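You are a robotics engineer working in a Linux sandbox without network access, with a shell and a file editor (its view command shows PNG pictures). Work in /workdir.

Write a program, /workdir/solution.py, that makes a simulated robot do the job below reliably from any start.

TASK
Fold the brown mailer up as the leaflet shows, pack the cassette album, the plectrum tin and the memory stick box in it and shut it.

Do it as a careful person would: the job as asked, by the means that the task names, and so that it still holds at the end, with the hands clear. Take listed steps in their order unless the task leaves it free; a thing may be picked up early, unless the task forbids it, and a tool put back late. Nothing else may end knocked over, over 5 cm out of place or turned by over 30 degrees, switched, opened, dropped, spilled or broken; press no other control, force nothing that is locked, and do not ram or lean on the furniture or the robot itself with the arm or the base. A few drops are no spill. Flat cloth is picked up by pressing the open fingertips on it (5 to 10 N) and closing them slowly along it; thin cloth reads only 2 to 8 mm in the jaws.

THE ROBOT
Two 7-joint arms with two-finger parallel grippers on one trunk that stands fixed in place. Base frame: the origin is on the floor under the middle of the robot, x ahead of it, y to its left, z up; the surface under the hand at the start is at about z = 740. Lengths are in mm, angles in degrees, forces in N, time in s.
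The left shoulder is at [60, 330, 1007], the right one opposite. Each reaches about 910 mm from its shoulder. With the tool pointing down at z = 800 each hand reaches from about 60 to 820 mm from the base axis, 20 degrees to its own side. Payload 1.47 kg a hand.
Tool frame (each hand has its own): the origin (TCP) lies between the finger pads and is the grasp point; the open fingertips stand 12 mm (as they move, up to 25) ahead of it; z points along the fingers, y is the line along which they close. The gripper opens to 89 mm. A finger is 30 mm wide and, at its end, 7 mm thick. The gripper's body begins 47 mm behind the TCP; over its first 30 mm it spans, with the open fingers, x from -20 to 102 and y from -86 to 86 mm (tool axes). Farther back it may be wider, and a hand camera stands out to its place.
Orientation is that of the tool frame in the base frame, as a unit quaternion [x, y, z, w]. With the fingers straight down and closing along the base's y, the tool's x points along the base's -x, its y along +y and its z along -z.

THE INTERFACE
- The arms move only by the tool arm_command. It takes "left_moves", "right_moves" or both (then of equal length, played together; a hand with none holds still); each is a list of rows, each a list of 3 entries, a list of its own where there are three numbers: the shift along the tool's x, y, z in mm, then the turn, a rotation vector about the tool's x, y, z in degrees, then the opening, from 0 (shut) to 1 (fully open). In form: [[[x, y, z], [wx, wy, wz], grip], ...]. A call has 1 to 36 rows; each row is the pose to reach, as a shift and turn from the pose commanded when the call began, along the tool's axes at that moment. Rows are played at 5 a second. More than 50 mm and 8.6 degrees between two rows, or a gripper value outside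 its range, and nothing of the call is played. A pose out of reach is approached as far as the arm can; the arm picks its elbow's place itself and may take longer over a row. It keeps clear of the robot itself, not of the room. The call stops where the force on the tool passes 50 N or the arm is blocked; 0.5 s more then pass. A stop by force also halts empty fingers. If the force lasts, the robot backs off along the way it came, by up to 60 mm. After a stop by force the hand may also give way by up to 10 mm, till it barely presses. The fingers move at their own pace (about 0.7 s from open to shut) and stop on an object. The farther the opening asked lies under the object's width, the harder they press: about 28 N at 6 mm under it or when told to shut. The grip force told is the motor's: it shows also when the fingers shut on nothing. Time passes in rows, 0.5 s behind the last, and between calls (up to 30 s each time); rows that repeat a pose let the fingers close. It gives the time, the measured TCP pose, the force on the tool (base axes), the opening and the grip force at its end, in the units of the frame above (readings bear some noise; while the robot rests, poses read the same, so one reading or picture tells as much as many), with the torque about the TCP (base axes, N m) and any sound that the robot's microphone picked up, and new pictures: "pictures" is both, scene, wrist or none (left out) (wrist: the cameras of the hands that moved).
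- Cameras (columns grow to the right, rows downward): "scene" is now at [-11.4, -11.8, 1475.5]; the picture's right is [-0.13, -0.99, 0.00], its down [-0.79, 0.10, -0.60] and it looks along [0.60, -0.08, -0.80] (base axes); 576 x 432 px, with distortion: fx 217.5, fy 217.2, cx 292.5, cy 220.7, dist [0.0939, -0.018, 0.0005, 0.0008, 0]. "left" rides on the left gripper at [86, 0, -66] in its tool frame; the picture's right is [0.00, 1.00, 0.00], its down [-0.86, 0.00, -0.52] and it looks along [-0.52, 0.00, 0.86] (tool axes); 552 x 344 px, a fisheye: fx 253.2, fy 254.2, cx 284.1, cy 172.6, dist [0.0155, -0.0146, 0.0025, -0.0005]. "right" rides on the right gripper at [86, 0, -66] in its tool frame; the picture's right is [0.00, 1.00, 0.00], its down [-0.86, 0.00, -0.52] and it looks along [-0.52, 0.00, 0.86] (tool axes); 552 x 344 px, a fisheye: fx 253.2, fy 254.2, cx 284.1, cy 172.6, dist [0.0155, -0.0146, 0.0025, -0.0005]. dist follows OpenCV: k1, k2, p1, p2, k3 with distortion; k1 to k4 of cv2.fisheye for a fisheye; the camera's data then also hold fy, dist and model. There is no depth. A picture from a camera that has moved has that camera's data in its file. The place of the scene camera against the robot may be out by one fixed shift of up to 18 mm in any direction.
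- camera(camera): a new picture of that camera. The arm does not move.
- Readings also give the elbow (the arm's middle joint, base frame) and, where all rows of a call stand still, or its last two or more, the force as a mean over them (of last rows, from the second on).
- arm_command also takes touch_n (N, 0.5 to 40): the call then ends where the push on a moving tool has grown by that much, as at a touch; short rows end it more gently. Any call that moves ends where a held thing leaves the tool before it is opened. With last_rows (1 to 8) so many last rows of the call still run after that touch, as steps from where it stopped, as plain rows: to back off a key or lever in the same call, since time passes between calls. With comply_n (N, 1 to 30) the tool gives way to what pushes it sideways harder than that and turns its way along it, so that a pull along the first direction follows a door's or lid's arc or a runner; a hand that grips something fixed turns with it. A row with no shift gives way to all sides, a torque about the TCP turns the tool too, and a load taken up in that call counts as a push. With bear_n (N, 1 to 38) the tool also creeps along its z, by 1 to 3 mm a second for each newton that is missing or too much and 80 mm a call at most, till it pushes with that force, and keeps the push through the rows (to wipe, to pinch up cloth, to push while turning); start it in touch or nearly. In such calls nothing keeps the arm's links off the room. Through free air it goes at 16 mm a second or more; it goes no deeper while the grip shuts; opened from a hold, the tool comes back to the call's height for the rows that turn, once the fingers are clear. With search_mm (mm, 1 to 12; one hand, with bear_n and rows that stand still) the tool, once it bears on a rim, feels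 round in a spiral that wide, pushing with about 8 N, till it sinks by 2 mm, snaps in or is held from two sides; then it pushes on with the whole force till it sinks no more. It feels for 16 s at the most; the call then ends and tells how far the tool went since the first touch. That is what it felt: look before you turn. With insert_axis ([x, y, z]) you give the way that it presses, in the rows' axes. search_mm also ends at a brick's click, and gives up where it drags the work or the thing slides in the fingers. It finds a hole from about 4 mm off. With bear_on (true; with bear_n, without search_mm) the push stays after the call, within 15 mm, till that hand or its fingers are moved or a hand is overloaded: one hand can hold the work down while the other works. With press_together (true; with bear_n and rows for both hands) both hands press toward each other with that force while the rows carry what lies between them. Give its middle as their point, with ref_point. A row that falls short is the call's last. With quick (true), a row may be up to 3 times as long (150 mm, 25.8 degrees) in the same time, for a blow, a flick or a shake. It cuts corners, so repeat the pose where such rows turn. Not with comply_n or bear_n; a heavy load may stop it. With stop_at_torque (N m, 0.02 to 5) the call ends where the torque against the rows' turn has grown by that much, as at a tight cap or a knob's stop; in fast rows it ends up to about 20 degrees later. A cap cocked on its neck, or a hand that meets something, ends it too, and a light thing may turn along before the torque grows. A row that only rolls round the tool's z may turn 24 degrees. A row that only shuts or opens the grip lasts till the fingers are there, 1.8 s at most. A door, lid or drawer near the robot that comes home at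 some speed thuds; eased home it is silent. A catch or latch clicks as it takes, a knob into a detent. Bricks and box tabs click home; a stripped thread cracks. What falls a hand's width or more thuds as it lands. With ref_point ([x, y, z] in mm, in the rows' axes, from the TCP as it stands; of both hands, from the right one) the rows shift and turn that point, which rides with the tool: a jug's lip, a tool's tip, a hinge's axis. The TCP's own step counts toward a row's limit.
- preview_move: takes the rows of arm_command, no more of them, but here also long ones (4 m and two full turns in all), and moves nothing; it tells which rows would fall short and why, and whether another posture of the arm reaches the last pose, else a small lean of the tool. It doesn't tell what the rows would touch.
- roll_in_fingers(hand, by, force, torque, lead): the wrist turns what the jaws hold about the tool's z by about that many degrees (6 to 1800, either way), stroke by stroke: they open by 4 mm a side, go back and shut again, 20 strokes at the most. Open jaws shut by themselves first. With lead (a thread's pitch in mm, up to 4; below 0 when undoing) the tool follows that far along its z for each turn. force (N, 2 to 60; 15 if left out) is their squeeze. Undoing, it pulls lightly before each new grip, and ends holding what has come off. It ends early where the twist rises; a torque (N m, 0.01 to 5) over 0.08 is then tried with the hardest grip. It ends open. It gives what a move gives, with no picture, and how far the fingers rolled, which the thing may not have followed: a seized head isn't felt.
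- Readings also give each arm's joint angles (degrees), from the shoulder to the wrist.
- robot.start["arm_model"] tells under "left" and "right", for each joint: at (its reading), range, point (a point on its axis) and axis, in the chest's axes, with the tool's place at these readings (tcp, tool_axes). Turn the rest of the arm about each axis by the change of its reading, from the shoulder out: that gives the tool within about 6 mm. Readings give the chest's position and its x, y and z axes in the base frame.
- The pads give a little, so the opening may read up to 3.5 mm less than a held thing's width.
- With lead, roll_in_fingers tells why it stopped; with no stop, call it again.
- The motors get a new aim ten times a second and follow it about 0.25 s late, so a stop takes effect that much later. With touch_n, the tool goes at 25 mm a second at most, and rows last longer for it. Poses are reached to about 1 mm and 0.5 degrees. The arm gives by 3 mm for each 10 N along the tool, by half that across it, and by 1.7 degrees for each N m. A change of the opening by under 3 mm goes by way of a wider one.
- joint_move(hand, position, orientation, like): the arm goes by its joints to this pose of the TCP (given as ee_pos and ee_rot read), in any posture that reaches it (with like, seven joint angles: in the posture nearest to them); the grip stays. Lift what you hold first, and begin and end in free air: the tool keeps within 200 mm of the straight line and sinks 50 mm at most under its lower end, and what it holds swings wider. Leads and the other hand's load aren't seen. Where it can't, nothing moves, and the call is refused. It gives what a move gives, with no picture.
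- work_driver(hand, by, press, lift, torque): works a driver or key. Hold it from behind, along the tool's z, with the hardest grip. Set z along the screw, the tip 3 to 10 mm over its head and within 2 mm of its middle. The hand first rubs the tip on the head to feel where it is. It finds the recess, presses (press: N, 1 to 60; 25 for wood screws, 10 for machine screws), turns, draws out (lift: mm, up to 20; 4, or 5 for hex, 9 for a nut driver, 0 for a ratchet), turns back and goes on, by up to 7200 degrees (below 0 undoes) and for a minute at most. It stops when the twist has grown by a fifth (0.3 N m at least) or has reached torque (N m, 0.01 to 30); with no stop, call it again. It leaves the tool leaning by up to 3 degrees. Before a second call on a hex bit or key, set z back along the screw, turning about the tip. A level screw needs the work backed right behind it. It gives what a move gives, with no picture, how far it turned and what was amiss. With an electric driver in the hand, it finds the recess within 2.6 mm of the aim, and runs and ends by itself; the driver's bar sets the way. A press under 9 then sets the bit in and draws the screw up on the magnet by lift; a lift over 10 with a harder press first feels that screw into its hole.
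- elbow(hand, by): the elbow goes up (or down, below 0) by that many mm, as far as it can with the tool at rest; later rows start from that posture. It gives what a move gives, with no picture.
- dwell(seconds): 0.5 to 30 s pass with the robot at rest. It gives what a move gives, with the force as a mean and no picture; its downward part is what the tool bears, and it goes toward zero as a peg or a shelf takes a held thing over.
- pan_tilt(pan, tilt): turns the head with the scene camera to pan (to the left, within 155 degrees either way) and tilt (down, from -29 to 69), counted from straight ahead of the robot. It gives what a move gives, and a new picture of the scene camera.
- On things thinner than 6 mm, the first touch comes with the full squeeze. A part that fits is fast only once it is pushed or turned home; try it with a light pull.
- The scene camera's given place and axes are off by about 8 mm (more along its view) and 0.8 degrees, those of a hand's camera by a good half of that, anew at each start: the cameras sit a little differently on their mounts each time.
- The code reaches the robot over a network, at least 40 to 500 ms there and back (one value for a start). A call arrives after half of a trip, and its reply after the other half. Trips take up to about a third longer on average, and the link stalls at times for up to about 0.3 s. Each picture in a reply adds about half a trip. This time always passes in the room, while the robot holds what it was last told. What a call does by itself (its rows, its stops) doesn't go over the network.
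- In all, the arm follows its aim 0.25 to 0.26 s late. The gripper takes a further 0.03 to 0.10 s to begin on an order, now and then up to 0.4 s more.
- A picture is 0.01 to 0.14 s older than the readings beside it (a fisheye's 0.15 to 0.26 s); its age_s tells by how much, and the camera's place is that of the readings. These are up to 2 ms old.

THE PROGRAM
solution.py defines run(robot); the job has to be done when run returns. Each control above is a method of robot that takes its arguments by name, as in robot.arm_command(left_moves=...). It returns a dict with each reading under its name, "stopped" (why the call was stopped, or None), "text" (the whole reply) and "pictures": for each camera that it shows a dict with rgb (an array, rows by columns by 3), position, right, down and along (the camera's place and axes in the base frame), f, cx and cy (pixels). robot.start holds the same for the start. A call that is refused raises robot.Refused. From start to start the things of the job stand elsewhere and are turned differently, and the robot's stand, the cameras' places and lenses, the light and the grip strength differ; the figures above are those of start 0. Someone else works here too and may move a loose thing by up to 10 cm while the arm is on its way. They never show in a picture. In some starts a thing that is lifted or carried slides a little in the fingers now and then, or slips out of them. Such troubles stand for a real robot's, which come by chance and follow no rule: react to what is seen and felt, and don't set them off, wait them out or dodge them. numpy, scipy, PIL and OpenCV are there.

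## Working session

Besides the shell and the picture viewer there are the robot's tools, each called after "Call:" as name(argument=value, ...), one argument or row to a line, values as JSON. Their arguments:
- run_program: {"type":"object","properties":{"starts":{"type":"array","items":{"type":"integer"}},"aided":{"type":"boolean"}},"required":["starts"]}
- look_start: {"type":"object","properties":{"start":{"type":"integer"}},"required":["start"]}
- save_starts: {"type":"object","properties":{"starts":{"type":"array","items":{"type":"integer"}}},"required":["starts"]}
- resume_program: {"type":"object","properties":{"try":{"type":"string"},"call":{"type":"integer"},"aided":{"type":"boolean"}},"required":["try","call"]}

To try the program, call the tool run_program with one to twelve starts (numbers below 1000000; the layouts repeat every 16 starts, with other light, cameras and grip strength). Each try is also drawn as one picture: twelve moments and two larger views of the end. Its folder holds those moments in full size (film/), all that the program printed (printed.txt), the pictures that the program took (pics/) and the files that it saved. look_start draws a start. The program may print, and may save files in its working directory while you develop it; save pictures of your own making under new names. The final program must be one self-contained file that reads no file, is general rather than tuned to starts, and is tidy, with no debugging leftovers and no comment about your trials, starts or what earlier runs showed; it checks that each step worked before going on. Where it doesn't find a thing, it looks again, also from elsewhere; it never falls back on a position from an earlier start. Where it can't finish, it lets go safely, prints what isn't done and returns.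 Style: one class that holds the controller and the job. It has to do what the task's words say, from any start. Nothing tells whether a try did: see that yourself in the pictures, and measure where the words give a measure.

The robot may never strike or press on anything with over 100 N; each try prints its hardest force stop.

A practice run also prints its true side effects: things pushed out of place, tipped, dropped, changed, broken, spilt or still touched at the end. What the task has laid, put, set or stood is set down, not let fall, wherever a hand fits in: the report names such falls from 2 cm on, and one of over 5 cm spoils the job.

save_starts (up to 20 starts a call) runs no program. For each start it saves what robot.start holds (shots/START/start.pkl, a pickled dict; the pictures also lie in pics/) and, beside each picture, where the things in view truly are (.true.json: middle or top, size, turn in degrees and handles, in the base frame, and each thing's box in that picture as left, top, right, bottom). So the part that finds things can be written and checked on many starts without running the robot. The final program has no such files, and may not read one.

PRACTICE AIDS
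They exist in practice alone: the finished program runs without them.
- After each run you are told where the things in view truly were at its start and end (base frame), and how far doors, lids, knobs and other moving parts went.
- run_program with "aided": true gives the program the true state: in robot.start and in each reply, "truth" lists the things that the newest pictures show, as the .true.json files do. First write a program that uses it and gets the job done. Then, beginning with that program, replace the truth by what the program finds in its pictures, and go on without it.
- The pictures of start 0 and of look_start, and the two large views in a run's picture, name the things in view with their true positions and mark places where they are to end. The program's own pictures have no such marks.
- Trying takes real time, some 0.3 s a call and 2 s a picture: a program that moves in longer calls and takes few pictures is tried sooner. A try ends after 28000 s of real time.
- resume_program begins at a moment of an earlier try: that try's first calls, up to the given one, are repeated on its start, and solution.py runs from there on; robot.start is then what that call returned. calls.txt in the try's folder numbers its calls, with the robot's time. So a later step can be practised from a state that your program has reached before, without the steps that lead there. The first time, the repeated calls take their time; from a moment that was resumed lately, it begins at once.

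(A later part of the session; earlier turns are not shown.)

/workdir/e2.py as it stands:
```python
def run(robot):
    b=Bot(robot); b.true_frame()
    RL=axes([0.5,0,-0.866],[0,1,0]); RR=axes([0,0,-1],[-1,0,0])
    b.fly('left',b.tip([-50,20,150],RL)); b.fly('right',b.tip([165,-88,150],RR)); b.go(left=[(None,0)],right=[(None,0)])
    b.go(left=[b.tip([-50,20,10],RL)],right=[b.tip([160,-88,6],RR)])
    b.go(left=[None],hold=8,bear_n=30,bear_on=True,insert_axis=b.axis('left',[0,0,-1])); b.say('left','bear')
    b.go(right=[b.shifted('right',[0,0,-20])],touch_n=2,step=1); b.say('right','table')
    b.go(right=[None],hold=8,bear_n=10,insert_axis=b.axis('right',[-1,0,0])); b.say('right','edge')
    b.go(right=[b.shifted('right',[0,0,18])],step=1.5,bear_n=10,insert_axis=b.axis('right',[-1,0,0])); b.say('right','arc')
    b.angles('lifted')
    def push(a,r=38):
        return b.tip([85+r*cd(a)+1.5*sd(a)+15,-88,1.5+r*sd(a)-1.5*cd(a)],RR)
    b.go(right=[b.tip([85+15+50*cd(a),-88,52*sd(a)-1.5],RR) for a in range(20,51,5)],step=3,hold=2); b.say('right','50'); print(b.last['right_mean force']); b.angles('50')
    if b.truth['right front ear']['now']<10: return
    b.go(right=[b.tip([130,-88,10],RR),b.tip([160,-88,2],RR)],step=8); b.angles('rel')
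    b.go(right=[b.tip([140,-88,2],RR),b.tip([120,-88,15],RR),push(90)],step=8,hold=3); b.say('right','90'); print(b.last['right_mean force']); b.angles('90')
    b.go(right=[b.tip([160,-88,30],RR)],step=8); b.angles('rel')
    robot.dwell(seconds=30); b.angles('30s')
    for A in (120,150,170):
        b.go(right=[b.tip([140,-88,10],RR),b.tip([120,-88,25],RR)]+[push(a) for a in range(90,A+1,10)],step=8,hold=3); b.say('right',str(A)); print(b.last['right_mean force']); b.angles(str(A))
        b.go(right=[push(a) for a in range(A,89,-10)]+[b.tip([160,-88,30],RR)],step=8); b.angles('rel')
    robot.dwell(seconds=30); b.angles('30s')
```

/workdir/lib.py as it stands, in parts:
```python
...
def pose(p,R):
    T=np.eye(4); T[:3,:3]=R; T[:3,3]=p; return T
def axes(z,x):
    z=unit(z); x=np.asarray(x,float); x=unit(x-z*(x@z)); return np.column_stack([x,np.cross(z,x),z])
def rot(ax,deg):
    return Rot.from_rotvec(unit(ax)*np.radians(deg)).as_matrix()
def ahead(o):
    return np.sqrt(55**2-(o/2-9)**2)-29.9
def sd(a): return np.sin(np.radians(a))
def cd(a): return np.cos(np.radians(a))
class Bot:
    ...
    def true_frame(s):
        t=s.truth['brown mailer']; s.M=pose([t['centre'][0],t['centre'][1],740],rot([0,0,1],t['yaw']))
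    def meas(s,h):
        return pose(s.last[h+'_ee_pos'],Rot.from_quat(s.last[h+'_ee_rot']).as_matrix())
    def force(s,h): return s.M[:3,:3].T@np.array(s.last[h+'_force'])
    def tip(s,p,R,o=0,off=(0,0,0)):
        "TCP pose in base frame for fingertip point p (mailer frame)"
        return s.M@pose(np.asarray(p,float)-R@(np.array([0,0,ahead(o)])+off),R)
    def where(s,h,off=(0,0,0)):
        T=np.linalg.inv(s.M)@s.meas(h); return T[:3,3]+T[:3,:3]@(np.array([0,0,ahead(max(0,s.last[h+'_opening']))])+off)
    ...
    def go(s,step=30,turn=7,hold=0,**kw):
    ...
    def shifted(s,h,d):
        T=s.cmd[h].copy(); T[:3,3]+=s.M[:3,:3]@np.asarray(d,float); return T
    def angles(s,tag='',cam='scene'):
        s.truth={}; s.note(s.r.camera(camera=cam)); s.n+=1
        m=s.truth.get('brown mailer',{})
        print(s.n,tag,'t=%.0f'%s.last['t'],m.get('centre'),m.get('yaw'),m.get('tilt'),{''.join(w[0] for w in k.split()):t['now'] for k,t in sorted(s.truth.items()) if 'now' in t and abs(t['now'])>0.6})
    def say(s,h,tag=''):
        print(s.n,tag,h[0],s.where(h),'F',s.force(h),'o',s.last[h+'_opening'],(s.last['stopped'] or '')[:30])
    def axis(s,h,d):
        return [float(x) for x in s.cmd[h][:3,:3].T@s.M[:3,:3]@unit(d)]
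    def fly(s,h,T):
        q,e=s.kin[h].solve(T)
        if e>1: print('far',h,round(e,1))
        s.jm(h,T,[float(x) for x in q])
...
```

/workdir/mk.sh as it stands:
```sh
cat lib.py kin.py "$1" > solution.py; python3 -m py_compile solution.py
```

Call:
run_program(
  starts=[1],
  aided=true,
)

```text
start 1: the program ran to its end; ended at 26 s after 11 calls; force stops 1, the hardest at 50 N; side effects: order box is still touched; picture: runs/013_start1/film.png
truly, at the start (base frame, mm): brown mailer middle [440.0, -29.0, 741.0], turned -99.0 degrees; cassette album middle [639.0, 195.0, 774.0], turned -32.0 degrees; brown mailer inside top [444.0, -30.0, 743.0], turned -99.0 degrees; plectrum tin middle [521.0, -358.0, 748.0], turned 122.0 degrees; memory stick box middle [392.0, -361.0, 748.0], turned 141.0 degrees; brown mailer right inner wall middle [408.0, -234.0, 741.0], turned to 0.0 degrees (shut 90.0, open 0.0); brown mailer right wall top middle [414.0, -194.0, 741.0], turned to 0.0 degrees (shut 90.0, open 0.0); brown mailer right outer wall middle [421.0, -154.0, 741.0], turned to -0.0 degrees (shut 90.0, open 0.0); brown mailer right back ear middle [515.0, -153.0, 741.0], turned to 0.0 degrees (shut 90.0, open 0.0); brown mailer left front ear middle [365.0, 94.0, 741.0], turned to -0.0 degrees (shut 90.0, open 0.0); brown mailer right front ear middle [332.0, -124.0, 741.0], turned to -0.0 degrees (shut 90.0, open 0.0); brown mailer left outer wall middle [459.0, 95.0, 741.0], turned to -0.0 degrees (shut 90.0, open 0.0); brown mailer front wall middle [347.0, -15.0, 741.0], turned to -0.0 degrees (shut 90.0, open 0.0); brown mailer left wall top middle [466.0, 135.0, 741.0], turned to 0.0 degrees (shut 90.0, open 0.0);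 green-dot piano key middle [370.0, -441.0, 748.0], turned -88.0 degrees; brown mailer right lid wing middle [608.0, -162.0, 741.0], turned to 0.0 degrees (shut 90.0, open 0.0)
truly, at the end (base frame, mm): brown mailer middle [448.0, -16.0, 741.0], turned -104.0 degrees; cassette album middle [639.0, 195.0, 774.0], turned -32.0 degrees; brown mailer inside top [452.0, -17.0, 743.0], turned -104.0 degrees; plectrum tin middle [521.0, -358.0, 748.0], turned 122.0 degrees; memory stick box middle [392.0, -361.0, 748.0], turned 141.0 degrees; brown mailer right front ear middle [332.0, -101.0, 742.0], turned to 0.8 degrees (shut 90.0, open 0.0); brown mailer left outer wall middle [478.0, 106.0, 741.0], turned to 0.0 degrees (shut 90.0, open 0.0); brown mailer back wall middle [539.0, -38.0, 741.0], turned to 0.0 degrees (shut 90.0, open 0.0); brown mailer right wall top middle [409.0, -178.0, 742.0], turned to -0.0 degrees (shut 90.0, open 0.0); brown mailer left back ear middle [564.0, 69.0, 742.0], turned to 0.0 degrees (shut 90.0, open 0.0); brown mailer right outer wall middle [418.0, -139.0, 742.0], turned to 0.0 degrees (shut 90.0, open 0.0); brown mailer right inner wall middle [399.0, -217.0, 742.0], turned to -0.0 degrees (shut 90.0, open 0.0); brown mailer front wall middle [357.0, 6.0, 742.0], turned to 0.0 degrees (shut 90.0, open 0.0); brown mailer left wall top middle [487.0, 146.0, 742.0], turned to -0.0 degrees (shut 90.0, open 0.0); brown mailer left front ear middle [384.0, 113.0, 742.0], turned to 0.0 degrees (shut 90.0, open 0.0); brown mailer left inner wall middle [497.0, 185.0, 742.0], turned to -0.0 degrees (shut 90.0, open 0.0)
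truly, parts that move: brown mailer right inner wall turns from 90 (shut) to 0 (open) degrees: 0 at the start, 0 to 0 on the way, -0 at the end; brown mailer right wall top turns from 90 (shut) to 0 (open) degrees: 0 at the start, 0 to 0 on the way, -0 at the end; brown mailer right outer wall turns from 90 (shut) to 0 (open) degrees: -0 at the start, -0 to -0 on the way, 0 at the end; brown mailer right back ear turns from 90 (shut) to 0 (open) degrees: 0 at the start, 0 to 0 on the way, 0 at the end; brown mailer left front ear turns from 90 (shut) to 0 (open) degrees: -0 at the start, -0 to -0 on the way, 0 at the end; brown mailer right front ear turns from 90 (shut) to 0 (open) degrees: -0 at the start, -0 to 0.8 on the way, 0.8 at the end; brown mailer left outer wall turns from 90 (shut) to 0 (open) degrees: -0 at the start, -0 to -0 on the way, 0 at the end; brown mailer front wall turns from 90 (shut) to 0 (open) degrees: -0 at the start, -0 to 0.1 on the way, 0 at the end
STOP 5 stopped in row 5 (left hand): the force on the tool passed its limit at 50 N (the readings are from after the stop); the commanded pose is now the measured one
5 bear l [-50.   21.9   4.9] F [-0.9 -1.7  2.8] o 0.0 stopped in row 5 (left hand): 
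6 table r [160.5 -89.7   0.1] F [-0.3  0.5 -1. ] o 0.1 stopped in row 8 (right hand):
7 edge r [139.4 -89.8   0.1] F [ 2.5 -1.5  0.6] o 0.1 
8 arc r [104.4 -89.7  18.1] F [-0.3 -0.   0.7] o 0.1 
9 lifted t=19 [448.0, -16.0, 741.0] -104.0 0 {'rfe': 0.8}
10 50 r [132.4 -87.3  38.3] F [-0.   0.1  0.1] o 0.1 
[-0.01, -0.27, -0.2]
11 50 t=26 [448.0, -16.0, 741.0] -104.0 0 {'rfe': 0.8}
```

```bash
cd /workdir; python3 - <<'E'
s=open('/workdir/e2.py').read()
s=s.replace("    b.go(left=[None],hold=8,bear_n=30,","    b.go(left=[b.shifted('left',[0,0,-12])],touch_n=3,step=1.5)\n    b.go(left=[None],hold=6,bear_n=24,")
open('/workdir/e2.py','w').write(s)
E
./mk.sh e2.py
```

```text
(no output)
```

Call:
run_program(
  starts=[1],
  aided=true,
)

```text
start 1: the program ran to its end; ended at 123 s after 34 calls; force stops 1, the hardest at 50 N; side effects: order box is still touched; picture: runs/014_start1/film.png
truly, at the start (base frame, mm): brown mailer middle [440.0, -29.0, 741.0], turned -99.0 degrees; cassette album middle [639.0, 195.0, 774.0], turned -32.0 degrees; brown mailer inside top [444.0, -30.0, 743.0], turned -99.0 degrees; plectrum tin middle [521.0, -358.0, 748.0], turned 122.0 degrees; memory stick box middle [392.0, -361.0, 748.0], turned 141.0 degrees; brown mailer right inner wall middle [408.0, -234.0, 741.0], turned to 0.0 degrees (shut 90.0, open 0.0); brown mailer right wall top middle [414.0, -194.0, 741.0], turned to 0.0 degrees (shut 90.0, open 0.0); brown mailer right outer wall middle [421.0, -154.0, 741.0], turned to -0.0 degrees (shut 90.0, open 0.0); brown mailer right back ear middle [515.0, -153.0, 741.0], turned to 0.0 degrees (shut 90.0, open 0.0); brown mailer left front ear middle [365.0, 94.0, 741.0], turned to -0.0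 degrees (shut 90.0, open 0.0); brown mailer right front ear middle [332.0, -124.0, 741.0], turned to -0.0 degrees (shut 90.0, open 0.0); brown mailer left outer wall middle [459.0, 95.0, 741.0], turned to -0.0 degrees (shut 90.0, open 0.0); brown mailer front wall middle [347.0, -15.0, 741.0], turned to -0.0 degrees (shut 90.0, open 0.0); brown mailer left wall top middle [466.0, 135.0, 741.0], turned to 0.0 degrees (shut 90.0, open 0.0); green-dot piano key middle [370.0, -441.0, 748.0], turned -88.0 degrees; brown mailer right lid wing middle [608.0, -162.0, 741.0], turned to 0.0 degrees (shut 90.0, open 0.0)
truly, at the end (base frame, mm): brown mailer middle [443.0, -28.0, 741.0], turned -101.0 degrees; cassette album middle [639.0, 195.0, 774.0], turned -32.0 degrees; brown mailer inside top [447.0, -29.0, 743.0], turned -101.0 degrees; plectrum tin middle [521.0, -358.0, 748.0], turned 122.0 degrees; memory stick box middle [392.0, -361.0, 748.0], turned 141.0 degrees; brown mailer left outer wall middle [467.0, 95.0, 741.0], turned to 0.0 degrees (shut 90.0, open 0.0); brown mailer right front ear middle [332.0, -119.0, 746.0], turned to 11.0 degrees (shut 90.0, open 0.0); brown mailer left back ear middle [555.0, 62.0, 742.0], turned to 0.0 degrees (shut 90.0, open 0.0); brown mailer back wall middle [536.0, -46.0, 741.0], turned to 0.0 degrees (shut 90.0, open 0.0); brown mailer right wall top middle [412.0, -192.0, 742.0], turned to -0.1 degrees (shut 90.0, open 0.0); brown mailer right outer wall middle [419.0, -152.0, 742.0], turned to 0.1 degrees (shut 90.0, open 0.0); brown mailer left wall top middle [475.0, 135.0, 742.0], turned to -0.0 degrees (shut 90.0, open 0.0); brown mailer right inner wall middle [404.0, -232.0, 742.0], turned to -0.1 degrees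 (shut 90.0, open 0.0); brown mailer left front ear middle [373.0, 97.0, 742.0], turned to 0.0 degrees (shut 90.0, open 0.0); brown mailer front wall middle [351.0, -11.0, 741.0], turned to 0.0 degrees (shut 90.0, open 0.0); brown mailer left inner wall middle [482.0, 175.0, 742.0], turned to -0.0 degrees (shut 90.0, open 0.0)
truly, parts that move: brown mailer right inner wall turns from 90 (shut) to 0 (open) degrees: 0 at the start, -0.1 to 0 on the way, -0.1 at the end; brown mailer right wall top turns from 90 (shut) to 0 (open) degrees: 0 at the start, -0.1 to 0 on the way, -0.1 at the end; brown mailer right outer wall turns from 90 (shut) to 0 (open) degrees: -0 at the start, -0 to 0.2 on the way, 0.1 at the end; brown mailer right back ear turns from 90 (shut) to 0 (open) degrees: 0 at the start, 0 to 0 on the way, 0 at the end; brown mailer left front ear turns from 90 (shut) to 0 (open) degrees: -0 at the start, -0 to -0 on the way, 0 at the end; brown mailer right front ear turns from 90 (shut) to 0 (open) degrees: -0 at the start, -0 to 51.1 on the way, 11 at the end; brown mailer left outer wall turns from 90 (shut) to 0 (open) degrees: -0 at the start, -0 to -0 on the way, 0 at the end; brown mailer front wall turns from 90 (shut) to 0 (open) degrees: -0 at the start, -0 to 0.1 on the way, 0 at the end
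6 bear l [-49.9  21.1   3.5] F [-5.  -8.8 24.1] o 0.3 
7 table r [160.6 -89.2   0.1] F [ 0.6 -0.   1. ] o 0.3 stopped in row 9 (right hand):
8 edge r [151.  -90.    0.3] F [10.1 -0.1  3.7] o 0.3 
9 arc r [147.  -91.6  16.2] F [ 8.3 -2.3  1.3] o 0.3 
10 lifted t=22 [442.0, -29.0, 741.0] -101.0 0 {'rfe': 17.7}
11 50 r [129.4 -87.7  41.6] F [ 6.9 -3.6  6.8] o 0.3 
[-4.54, -6.87, 7.3]
12 50 t=26 [442.0, -29.0, 741.0] -101.0 0 {'rfe': 51.1}
STOP 13 stopped in row 3 (right hand): the force on the tool passed its limit at 50 N (the readings are from after the stop); the commanded pose is now the measured one
14 rel t=27 [443.0, -28.0, 741.0] -101.0 0 {'rfe': 22.6}
15 90 r [102.1 -87.4  39. ] F [-1.   0.5  0.1] o 0.3 
[0.22, 0.04, 0.03]
16 90 t=31 [443.0, -28.0, 741.0] -101.0 0 {'rfe': 11.0}
18 rel t=34 [443.0, -28.0, 741.0] -101.0 0 {'rfe': 11.0}
19 30s t=34 [443.0, -28.0, 741.0] -101.0 0 {'rfe': 11.1}
20 120 r [ 82.4 -87.7  35. ] F [-0.3  0.5  0.2] o 0.3 
[0.1, 0.01, 0.2]
21 120 t=69 [443.0, -28.0, 741.0] -101.0 0 {'rfe': 11.0}
23 rel t=72 [443.0, -28.0, 741.0] -101.0 0 {'rfe': 11.0}
24 150 r [ 67.4 -86.3  22.1] F [-0.9  0.3 -0.4] o 0.3 
[-0.23, 0.1, 0.09]
25 150 t=78 [443.0, -28.0, 741.0] -101.0 0 {'rfe': 11.0}
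27 rel t=82 [443.0, -28.0, 741.0] -101.0 0 {'rfe': 11.0}
28 170 r [ 62.9 -86.8   9.8] F [0.2 0.3 0.4] o 0.3 
[-0.02, -0.22, -0.05]
29 170 t=87 [443.0, -28.0, 741.0] -101.0 0 {'rfe': 10.9}
31 rel t=92 [443.0, -28.0, 741.0] -101.0 0 {'rfe': 10.9}
32 30s t=92 [443.0, -28.0, 741.0] -101.0 0 {'rfe': 11.0}
```

```bash
cd /workdir; python3 - <<'E'
s=open('/workdir/e2.py').read()
a=s.index("    b.go(right=[b.tip([130,-88,10],RR)")
s=s[:a]+"""    b.go(right=[b.tip([85+15+50*cd(a),-88,52*sd(a)-1.5-(a-50)*0.3],RR) for a in range(55,71,5)],step=3,hold=2); b.say('right','70'); b.angles('70')
    b.go(right=[b.tip([165,-88,45],RR)],step=8); b.angles('rel')
    for A in (90,120,150,170):
        b.go(right=[b.tip([150,-88,20],RR),b.tip([120,-88,30],RR)]+[push(a) for a in range(90,A+1,10)],step=8,hold=3); b.say('right',str(A)); print(b.last['right_mean force']); b.angles(str(A))
        b.go(right=[push(a) for a in range(A,89,-10)]+[b.tip([160,-88,35],RR)],step=8); b.angles('rel')
        robot.dwell(seconds=15); b.angles('15s')
"""
open('/workdir/e2.py','w').write(s)
E
./mk.sh e2.py
```

```text
(no output)
```

Call:
run_program(
  starts=[1],
  aided=true,
)

```text
start 1: the program ran to its end; ended at 129 s after 40 calls; force stops 0; side effects: order box is still touched; picture: runs/015_start1/film.png
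truly, at the start (base frame, mm): brown mailer middle [440.0, -29.0, 741.0], turned -99.0 degrees; cassette album middle [639.0, 195.0, 774.0], turned -32.0 degrees; brown mailer inside top [444.0, -30.0, 743.0], turned -99.0 degrees; plectrum tin middle [521.0, -358.0, 748.0], turned 122.0 degrees; memory stick box middle [392.0, -361.0, 748.0], turned 141.0 degrees; brown mailer right inner wall middle [408.0, -234.0, 741.0], turned to 0.0 degrees (shut 90.0, open 0.0); brown mailer right wall top middle [414.0, -194.0, 741.0], turned to 0.0 degrees (shut 90.0, open 0.0); brown mailer right outer wall middle [421.0, -154.0, 741.0], turned to -0.0 degrees (shut 90.0, open 0.0); brown mailer right back ear middle [515.0, -153.0, 741.0], turned to 0.0 degrees (shut 90.0, open 0.0); brown mailer left front ear middle [365.0, 94.0, 741.0], turned to -0.0 degrees (shut 90.0, open 0.0); brown mailer right front ear middle [332.0, -124.0, 741.0], turned to -0.0 degrees (shut 90.0, open 0.0); brown mailer left outer wall middle [459.0, 95.0, 741.0], turned to -0.0 degrees (shut 90.0, open 0.0); brown mailer front wall middle [347.0, -15.0, 741.0], turned to -0.0 degrees (shut 90.0, open 0.0); brown mailer left wall top middle [466.0, 135.0, 741.0], turned to 0.0 degrees (shut 90.0, open 0.0); green-dot piano key middle [370.0, -441.0, 748.0], turned -88.0 degrees; brown mailer right lid wing middle [608.0, -162.0, 741.0], turned to 0.0 degrees (shut 90.0, open 0.0)
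truly, at the end (base frame, mm): brown mailer middle [443.0, -29.0, 741.0], turned -101.0 degrees; cassette album middle [639.0, 195.0, 774.0], turned -32.0 degrees; brown mailer inside top [447.0, -29.0, 743.0], turned -101.0 degrees; plectrum tin middle [521.0, -358.0, 748.0], turned 122.0 degrees; memory stick box middle [392.0, -361.0, 748.0], turned 141.0 degrees; brown mailer left outer wall middle [466.0, 95.0, 742.0], turned to 0.0 degrees (shut 90.0, open 0.0); brown mailer right front ear middle [336.0, -95.0, 767.0], turned to 89.8 degrees (shut 90.0, open 0.0); brown mailer left back ear middle [554.0, 63.0, 742.0], turned to 0.0 degrees (shut 90.0, open 0.0); brown mailer back wall middle [535.0, -46.0, 741.0], turned to 0.0 degrees (shut 90.0, open 0.0); brown mailer right wall top middle [412.0, -193.0, 742.0], turned to -0.0 degrees (shut 90.0, open 0.0); brown mailer right outer wall middle [420.0, -153.0, 742.0], turned to 0.0 degrees (shut 90.0, open 0.0); brown mailer left wall top middle [473.0, 135.0, 742.0], turned to -0.0 degrees (shut 90.0, open 0.0); brown mailer right inner wall middle [405.0, -232.0, 742.0], turned to -0.0 degrees (shut 90.0, open 0.0); brown mailer left front ear middle [372.0, 97.0, 742.0], turned to 0.0 degrees (shut 90.0, open 0.0); brown mailer front wall middle [351.0, -12.0, 742.0], turned to 0.0 degrees (shut 90.0, open 0.0); brown mailer left inner wall middle [481.0, 175.0, 742.0], turned to -0.0 degrees (shut 90.0, open 0.0)
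truly, parts that move: brown mailer right inner wall turns from 90 (shut) to 0 (open) degrees: 0 at the start, 0 to 0 on the way, -0 at the end; brown mailer right wall top turns from 90 (shut) to 0 (open) degrees: 0 at the start, 0 to 0 on the way, -0 at the end; brown mailer right outer wall turns from 90 (shut) to 0 (open) degrees: -0 at the start, -0 to -0 on the way, 0 at the end; brown mailer right back ear turns from 90 (shut) to 0 (open) degrees: 0 at the start, 0 to 0 on the way, 0 at the end; brown mailer left front ear turns from 90 (shut) to 0 (open) degrees: -0 at the start, -0 to -0 on the way, 0 at the end; brown mailer right front ear turns from 90 (shut) to 0 (open) degrees: -0 at the start, -0 to 164.8 on the way, 89.8 at the end; brown mailer left outer wall turns from 90 (shut) to 0 (open) degrees: -0 at the start, -0 to -0 on the way, 0 at the end; brown mailer front wall turns from 90 (shut) to 0 (open) degrees: -0 at the start, -0 to 0.2 on the way, 0 at the end
6 bear l [-50.   20.2   3.6] F [-3.9 -8.3 24.4] o 0.0 
7 table r [160.6 -90.1   0.1] F [ 0.6 -0.   1. ] o 0.1 stopped in row 8 (right hand):
8 edge r [151.  -90.6   0.3] F [ 9.5 -0.3  3.6] o 0.1 
9 arc r [146.5 -92.2  15.9] F [ 8.8 -2.1  1.3] o 0.1 
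10 lifted t=22 [442.0, -28.0, 741.0] -100.0 0 {'rfe': 17.4}
11 50 r [128.6 -87.6  41.9] F [ 5.6 -3.5  7.1] o 0.1 
[-4.61, -6.04, 6.66]
12 50 t=26 [442.0, -28.0, 741.0] -100.0 0 {'rfe': 51.5}
13 70 r [113. -87.  50.] F [ 8.1 -9.7 19.5] o 0.1 
14 70 t=29 [442.0, -28.0, 741.0] -100.0 0 {'rfe': 70.9}
16 rel t=31 [442.0, -28.0, 741.0] -100.0 0 {'rfe': 34.6}
17 90 r [ 96.5 -85.7  42.3] F [ 0.5  0.2 -0.4] o 0.1 
[-0.31, -0.97, 0.01]
18 90 t=35 [442.0, -28.0, 741.0] -100.0 0 {'rfe': 91.7}
20 rel t=38 [442.0, -28.0, 741.0] -101.0 0 {'rfe': 47.3}
21 15s t=38 [442.0, -28.0, 741.0] -101.0 0 {'rfe': 47.3}
22 120 r [ 77.4 -85.3  38.2] F [ 0.3 -0.2  0.1] o 0.1 
[-0.41, -0.6, 0.12]
23 120 t=58 [442.0, -28.0, 741.0] -101.0 0 {'rfe': 119.3}
25 rel t=61 [442.0, -28.0, 741.0] -101.0 0 {'rfe': 63.2}
26 15s t=61 [442.0, -28.0, 741.0] -101.0 0 {'rfe': 63.1}
27 150 r [ 61.8 -85.2  25.7] F [0.6 1.1 0.5] o 0.1 
[0.19, -0.4, 0.98]
28 150 t=82 [442.0, -28.0, 741.0] -101.0 0 {'rfe': 146.9}
30 rel t=86 [442.0, -28.0, 741.0] -101.0 0 {'rfe': 78.4}
31 15s t=86 [443.0, -29.0, 741.0] -101.0 0 {'rfe': 78.4}
32 170 r [ 57.6 -85.   13.2] F [-1.1  0.5  1.1] o 0.1 
[0.41, -0.22, 0.63]
33 170 t=108 [443.0, -29.0, 741.0] -101.0 0 {'rfe': 164.8}
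35 rel t=112 [443.0, -29.0, 741.0] -101.0 0 {'rfe': 89.8}
36 15s t=112 [443.0, -29.0, 741.0] -101.0 0 {'rfe': 89.8}
```

```bash
cd /workdir; cat > e5.py <<'E'
def run(robot):
    b=Bot(robot); b.true_frame()
    P=np.array([235,130,0.])
    R0=axes([0,0,-1],[0,1,0])
    b.fly('right',b.tip(P+[0,0,100],R0)); b.go(right=[(None,0)])
    def probe(name,R):
        low=min((R@np.array([x,y,0]))[2] for x in (-15,15) for y in (-7,7))
        b.go(right=[b.tip(P+[0,0,25],R)]); b.go(right=[b.tip(P+[0,0,3-low],R)])
        b.go(right=[b.shifted('right',[0,0,-12])],touch_n=2,step=1)
        b.go(right=[None],hold=5,bear_n=4,bear_on=True,insert_axis=b.axis('right',[0,0,-1]))
        T=np.linalg.inv(b.M)@b.meas('right'); d=-T[2,:3]
        print(name,'down in tool',np.round(d*100,1),'support %.2f'%(b.where('right')[2]),b.force('right'))
        b.go(right=[b.shifted('right',[0,0,15])])
    for t in (0,10,20,30,45): probe('y%d'%t,rot([0,1,0],t)@R0)
    R0=axes([0,0,-1],[1,0,0])
    for t in (0,10,20,30,38): probe('x+%d'%t,rot([0,1,0],t)@R0)
    R0=axes([0,0,-1],[0,1,0]); probe('0',R0)
    R0=axes([0,0,-1],[-1,0,0])
    for t in (10,30,45,55): probe('x-%d'%t,rot([0,1,0],t)@R0)
    R0=axes([0,0,-1],[-1,1,0])
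    for t in (20,40): probe('d-%d'%t,rot([0,1,0],t)@R0)
E
./mk.sh e5.py
```

```text
(no output)
```

Call:
run_program(
  starts=[15],
  aided=true,
)

```text
start 15: the program ran to its end; ended at 137 s after 87 calls; force stops 0; side effects: none; picture: runs/016_start15/film.png
truly, at the start (base frame, mm): brown mailer middle [395.0, 49.0, 741.0], turned -95.0 degrees; cassette album middle [602.0, 230.0, 774.0], turned -5.0 degrees; brown mailer inside top [399.0, 49.0, 743.0], turned -95.0 degrees; plectrum tin middle [535.0, -210.0, 748.0], turned -44.0 degrees; memory stick box middle [308.0, -288.0, 748.0], turned 180.0 degrees; brown mailer right inner wall middle [378.0, -157.0, 741.0], turned to 0.0 degrees (shut 90.0, open 0.0); brown mailer right wall top middle [382.0, -117.0, 741.0], turned to 0.0 degrees (shut 90.0, open 0.0); brown mailer left outer wall middle [405.0, 175.0, 741.0], turned to -0.0 degrees (shut 90.0, open 0.0); brown mailer left wall top middle [408.0, 215.0, 741.0], turned to 0.0 degrees (shut 90.0, open 0.0); brown mailer left inner wall middle [412.0, 256.0, 741.0], turned to 0.0 degrees (shut 90.0, open 0.0); brown mailer left back ear middle [496.0, 152.0, 741.0], turned to 0.0 degrees (shut 90.0, open 0.0); brown mailer right outer wall middle [385.0, -77.0, 741.0], turned to -0.0 degrees (shut 90.0, open 0.0); brown mailer right back ear middle [479.0, -68.0, 741.0], turned to 0.0 degrees (shut 90.0, open 0.0); brown mailer left front ear middle [312.0, 166.0, 741.0], turned to -0.0 degrees (shut 90.0, open 0.0); brown mailer back wall middle [489.0, 42.0, 741.0], turned to -0.0 degrees (shut 90.0, open 0.0); yellow-dot piano key middle [490.0, -398.0, 748.0], turned -90.0 degrees
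truly, at the end (base frame, mm): brown mailer middle [395.0, 49.0, 741.0], turned -95.0 degrees; cassette album middle [602.0, 230.0, 774.0], turned -5.0 degrees; brown mailer inside top [399.0, 49.0, 743.0], turned -95.0 degrees; plectrum tin middle [557.0, -207.0, 748.0], turned -43.0 degrees; memory stick box middle [308.0, -288.0, 748.0], turned 180.0 degrees; brown mailer right inner wall middle [378.0, -157.0, 741.0], turned to 0.0 degrees (shut 90.0, open 0.0); brown mailer right back ear middle [479.0, -68.0, 741.0], turned to 0.0 degrees (shut 90.0, open 0.0); brown mailer right wall top middle [382.0, -117.0, 741.0], turned to 0.0 degrees (shut 90.0, open 0.0); brown mailer right lid wing middle [572.0, -70.0, 741.0], turned to 0.0 degrees (shut 90.0, open 0.0); brown mailer right outer wall middle [385.0, -77.0, 741.0], turned to -0.0 degrees (shut 90.0, open 0.0); yellow-dot piano key middle [490.0, -398.0, 748.0], turned -90.0 degrees; black piano key middle [510.0, -453.0, 753.0], turned -92.0 degrees; brown mailer back wall middle [489.0, 42.0, 741.0], turned to -0.0 degrees (shut 90.0, open 0.0); brown mailer lid middle [581.0, 34.0, 741.0], turned to -0.0 degrees (shut 90.0, open 0.0); green-dot piano key middle [320.0, -391.0, 748.0], turned -88.0 degrees; brown mailer right front ear middle [294.0, -53.0, 741.0], turned to -0.0 degrees (shut 90.0, open 0.0)
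truly, parts that move: brown mailer right inner wall turns from 90 (shut) to 0 (open) degrees: 0 at the start, 0 to 0 on the way, 0 at the end; brown mailer right wall top turns from 90 (shut) to 0 (open) degrees: 0 at the start, 0 to 0 on the way, 0 at the end; brown mailer left outer wall turns from 90 (shut) to 0 (open) degrees: -0 at the start, -0 to -0 on the way, -0 at the end; brown mailer left wall top turns from 90 (shut) to 0 (open) degrees: 0 at the start, 0 to 0 on the way, 0 at the end; brown mailer left inner wall turns from 90 (shut) to 0 (open) degrees: 0 at the start, 0 to 0 on the way, 0 at the end; brown mailer left back ear turns from 90 (shut) to 0 (open) degrees: 0 at the start, 0 to 0 on the way, 0 at the end; brown mailer right outer wall turns from 90 (shut) to 0 (open) degrees: -0 at the start, -0 to -0 on the way, -0 at the end; brown mailer right back ear turns from 90 (shut) to 0 (open) degrees: 0 at the start, 0 to 0 on the way, 0 at the end
y0 down in tool [ -1.8   0.5 100. ] support 16.14 [ 1.  -0.4  3.3]
y10 down in tool [-2.  17.8 98.4] support 16.63 [ 1.  -0.5  5.5]
y20 down in tool [-2.3 34.8 93.7] support 17.36 [ 0.2 -1.4  3.8]
y30 down in tool [-2.5 50.5 86.3] support 17.68 [-0.3 -2.   4.6]
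y45 down in tool [ 0.1 70.5 70.9] support 3.51 [ 0.4 -1.7  6.3]
x+0 down in tool [ -0.  -0. 100.] support -0.17 [ 1.2 -1.3  4.8]
x+10 down in tool [17.3 -0.  98.5] support 2.60 [ 0.3 -1.6  4.9]
x+20 down in tool [34.6 -0.1 93.8] support 5.03 [ 0.3 -2.6  5.1]
x+30 down in tool [49.8 -0.2 86.7] support 7.36 [ 0.1 -1.7  4.1]
x+38 down in tool [61.7  0.  78.7] support 9.02 [ 1.1 -0.8  2.2]
0 down in tool [ -0.2  -0.4 100. ] support -0.07 [-0.6 -0.8  3.2]
x-10 down in tool [-17.8   0.2  98.4] support 2.62 [ 0.9 -0.6  2.8]
x-30 down in tool [-50.3  -0.3  86.4] support 7.44 [-0.  -1.1  2.7]
x-45 down in tool [-70.2  -0.2  71.2] support 10.55 [ 1.2 -1.   2.5]
x-55 down in tool [-82.1   0.3  57.1] support 12.48 [ 0.9 -0.8  3. ]
d-20 down in tool [-24.3  24.3  93.9] support 4.62 [ 0.2 -1.8  5.1]
d-40 down in tool [-45.1  45.2  76.9] support 9.15 [ 1.3 -1.9  5.3]
```

```bash
cd /workdir; cat > model.py <<'E'
# flat blank: u to the right, v toward the lid, w up from the table
HW=1.5
def hinge(p,ax,deg):
    R=rot(ax,deg); p=np.array([p[0],p[1],HW]); return pose(p-R@p,R)
def panels(a):
    "name -> (transform, outline) for a dict of fold angles"
    g=lambda k:a.get(k,0.0); P={}
    P['base']=(np.eye(4),[(-88,-56.5),(88,-56.5),(88,56.5),(-88,56.5)])
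    for f,n in ((-1,'front'),(1,'back')):
        W=hinge((0,f*56.5),(f,0,0),g(n)); P[n]=(W,[(-85,f*56.5),(85,f*56.5),(85,f*131.5),(-85,f*131.5)])
        for s,m in ((-1,'L'),(1,'R')):
            P[n+m]=(W@hinge((s*85,0),(0,-s,0),g(n+m)),[(s*u,f*v) for u,v in ((85,60),(133,60),(137,64),(137,114),(112,128),(85,130))])
    L=P['back'][0]@hinge((0,131.5),(1,0,0),g('lid')); P['lid']=(L,[(-77,131.5),(77,131.5),(77,241.5),(-77,241.5)])
    P['flap']=(L@hinge((0,241.5),(1,0,0),g('flap')),[(-73.5,241.5),(73.5,241.5),(73.5,290),(67,305),(52,311.5),(-52,311.5),(-67,305),(-73.5,290)])
    for s,m in ((-1,'L'),(1,'R')):
        P['wing'+m]=(L@hinge((s*77,0),(0,-s,0),g('wing'+m)),[(s*u,v) for u,v in ((77,133),(97,138),(118,150),(133,165),(144.5,181),(144.5,211),(77,234))])
        O=hinge((s*88.2,0),(0,-s,0),g('outer'+m)); P['outer'+m]=(O,[(s*88,-58),(s*163.3,-58),(s*163.3,58),(s*88,58)])
        T=O@hinge((s*163.3,0),(0,-s,0),g('roll'+m)/2); I=T@hinge((s*170.1,0),(0,-s,0),g('roll'+m)/2)
        P['top'+m]=(T,[(s*163.3,-54),(s*170.1,-54),(s*170.1,54),(s*163.3,54)])
        P['inner'+m]=(I,[(s*170.1,-54),(s*244,-51),(s*244,51),(s*170.1,54)])
    return P
def on(a,name,u,v,w=0.0):
    "point of a panel (flat coordinates) and the normal of its outer face"
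    T=panels(a)[name][0]; return T[:3,:3]@[u,v,w]+T[:3,3],-T[:3,2]
def lean(az,t,cam):
    "tool leaning by t toward azimuth az (0 = +u, 90 = +v), camera on side cam"
    return axes([-sd(t)*cd(az),-sd(t)*sd(az),-cd(t)],cam)
def touching(a,name,u,v,R,gap=0.0):
    p,n=on(a,name,u,v); k=np.abs(R.T@n)
    return p+n*(15*k[0]+max(4*k[1],7*k[1]-2*k[2])+gap)
E
cat > clear.py <<'E'
import sys
for f in ('lib.py','kin.py','model.py'): exec(open('/workdir/'+f).read())
import cv2
def boxpts(lo,hi,d=4):
    g=[np.linspace(l,h,max(2,int((h-l)/d)+1)) for l,h in zip(lo,hi)]
    G=np.stack(np.meshgrid(*g,indexing='ij'),-1); m=np.zeros(G.shape[:3],bool)
    m[[0,-1]]=1; m[:,[0,-1]]=1; m[:,:,[0,-1]]=1
    return G[m]
def link(p,q,hx,r):
    out=[]
    for f in np.linspace(0,1,12):
        y,z=np.array(p)*(1-f)+np.array(q)*f
        for a in range(0,360,60):
            for x in np.linspace(-hx,hx,4): out.append([x,y+r*cd(a),z+r*sd(a)])
    return np.array(out)
_c={}
def gripper(o):
    o=round(o)
    if o in _c: return _c[o]
    a=ahead(o); P={}; h=o/2
    mir=lambda X:np.vstack([X,X*[1,-1,1]])
    P['tip']=mir(np.vstack([boxpts([-15,h,a-12],[15,h+4,a],3),boxpts([-13,h,a-12],[13,h+7,a-2],3)]))
    P['finger']=mir(np.vstack([boxpts([-15,h,a-42],[15,h+7,a-12]),boxpts([-9,h+7,a-42],[9,h+13,a-12])]))
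    k=(h+42+6*(1-o/89),a-72-4*o/89)
    P['knuckle']=mir(np.vstack([link((h+10,a-47),(h+26,a-61),15,6),link((h+26,a-61),k,8,6),link(k,(35,-91),8,5),link((h+12,a-50),(20,-76),15,6)]))
    B=[]
    for z in np.linspace(-48,-160,18):
        hx=np.interp(-z,[48,55,160],[22,28,39]); hy=np.interp(-z,[48,100,160],[52,52,42])
        for t in range(0,360,8): B.append([hx*np.sign(cd(t))*abs(cd(t))**0.6,hy*np.sign(sd(t))*abs(sd(t))**0.6,z])
    B+= [[x,y,-48] for x in np.linspace(-20,20,8) for y in np.linspace(-48,48,16)]
    P['body']=np.array(B); P['block']=boxpts([-62,-19,-126],[-35,19,-84],6)
    C=boxpts([-14,-14,-14],[14,14,14],5)@rot([0,1,0],-31).T+[95,0,-82]
    P['cam']=np.vstack([C,np.array([[38+50*f,y,-125+30*f] for f in np.linspace(0,1,10) for y in (-5,5)])])
    P['wrist']=np.array([[43*cd(t),43*sd(t),z] for z in np.linspace(-160,-300,15) for t in range(0,360,15)])
    _c[o]=P; return P
def polyd(Q,poly):
    poly=np.array(poly,float); A=poly; Bq=np.roll(poly,-1,0); E=Bq-A
    D=Q[:,None,:]-A[None]; t=np.clip((D*E).sum(-1)/(E*E).sum(-1),0,1)
    d=np.linalg.norm(D-t[...,None]*E,axis=-1).min(1)
    cr=E[:,0]*D[...,1]-E[:,1]*D[...,0]; inside=(cr>=0).all(1)|(cr<=0).all(1)
    return np.where(inside,0,d)
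def world(p,R,o): return {k:(X-[0,0,ahead(o)])@R.T+p for k,X in gripper(o).items()}
def check(tag,a,p,R,o=0,lim=5,skip=(),other=None):
    W=world(np.array(p,float),R,o); res=[]
    for k,X in W.items():
        if X[:,2].min()<lim: res.append('%s/table %.0f'%(k,X[:,2].min()))
        for n,(T,poly) in panels(a).items():
            if (k,n) in skip: continue
            L=(X-T[:3,3])@T[:3,:3]; dp=polyd(L[:,:2],poly); dz=L[:,2]-HW
            d=np.hypot(dp,np.maximum(0,abs(dz)-1.5)).min()
            if d<lim:
                ins=dz[dp==0]; pen=min(ins.max(),-ins.min()) if len(ins) else 0
                res.append('%s/%s %.0f'%(k,n,-pen-1.5 if pen>0 and d<1.5 else d))
    if other is not None:
        from scipy.spatial import cKDTree
        d=cKDTree(np.vstack(list(world(np.array(other[0],float),*other[1:]).values()))).query(np.vstack(list(W.values())))[0].min()
        if d<40: res.append('HANDS %.0f'%d)
    print(tag,np.round(p),'; '.join(res))
E
cat > d1.py <<'E'
exec(open('/workdir/clear.py').read())
H=([-45,-5,5],lean(200,38,[0,-1,0]),0)
for a in ({},{'front':60},{'front':100},{'front':50,'back':90},{'front':50,'back':105}): check('hold %s'%a,a,*H)
print('back wall stroke')
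for b,az,t,u,v,e in ((0,0,48,96,112,50),(8,0,48,80,115,50),(20,10,50,75,115,50),(40,20,52,72,115,40),(60,30,52,72,115,28),(80,30,52,72,115,28),(100,25,50,72,115,28),(120,10,45,70,115,20),(140,0,35,65,115,15),(163,0,25,60,112,5)):
    R=lean(az,t,[0,1,0]); a={'front':50,'back':b,'backR':e}
    check('b%d'%b,a,touching(a,'back',u,v,R),R,other=H if b<=100 else None)
E
python3 d1.py
```

```text
hold {} [-45  -5   5] tip/table 0; tip/base -3; finger/base 2
hold {'front': 60} [-45  -5   5] tip/table 0; tip/base -3; finger/base 2
hold {'front': 100} [-45  -5   5] tip/table 0; tip/base -3; finger/base 2; knuckle/front 5; knuckle/frontL 2; body/front -6; body/frontL -13
hold {'front': 50, 'back': 90} [-45  -5   5] tip/table 0; tip/base -3; finger/base 2; cam/frontL 4
hold {'front': 50, 'back': 105} [-45  -5   5] tip/table 0; tip/base -3; finger/base 2; block/wingL -7; cam/frontL 4
back wall stroke
b0 [ 96. 112.  -4.] tip/table -8; tip/backR 4; finger/table -5; finger/backR 0; knuckle/table 3; knuckle/backR 0
b8 [ 80. 115.   2.] tip/table -2; tip/back -9; tip/backR -7; tip/lid 3; tip/wingR 3; finger/table 1; finger/back 2; finger/backR -12; finger/wingR 4; knuckle/backR -22
b20 [ 75. 115.  11.] tip/back -7; tip/backR -5; tip/lid 3; tip/wingR 4; finger/back -11; finger/backR -13; finger/lid 1; finger/wingR -8; knuckle/backR -12; knuckle/wingR 4
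b40 [ 72. 112.  27.] tip/back -3; tip/backR 2; finger/back -7; finger/backR -6; finger/lid 2; finger/wingR -12; knuckle/wingR -22; body/wingR -24
b60 [ 72. 101.  43.] tip/back 1; tip/backR 3; finger/back 0; finger/backR 1; finger/lid 4; finger/wingR 1; knuckle/wingR -9; body/wingR -20
b80 [72. 83. 56.] tip/back 0; tip/backR 4; finger/back 3; finger/backR 4; finger/lid 5; finger/wingR 5; block/wingR 3
b100 [72. 62. 62.] tip/back 0; tip/backR 4
b120 [70. 40. 60.] tip/back 0; finger/back 5; finger/backR 5
b140 [65. 20. 49.] tip/back 0
b163 [60.  6. 25.] tip/back 0
```

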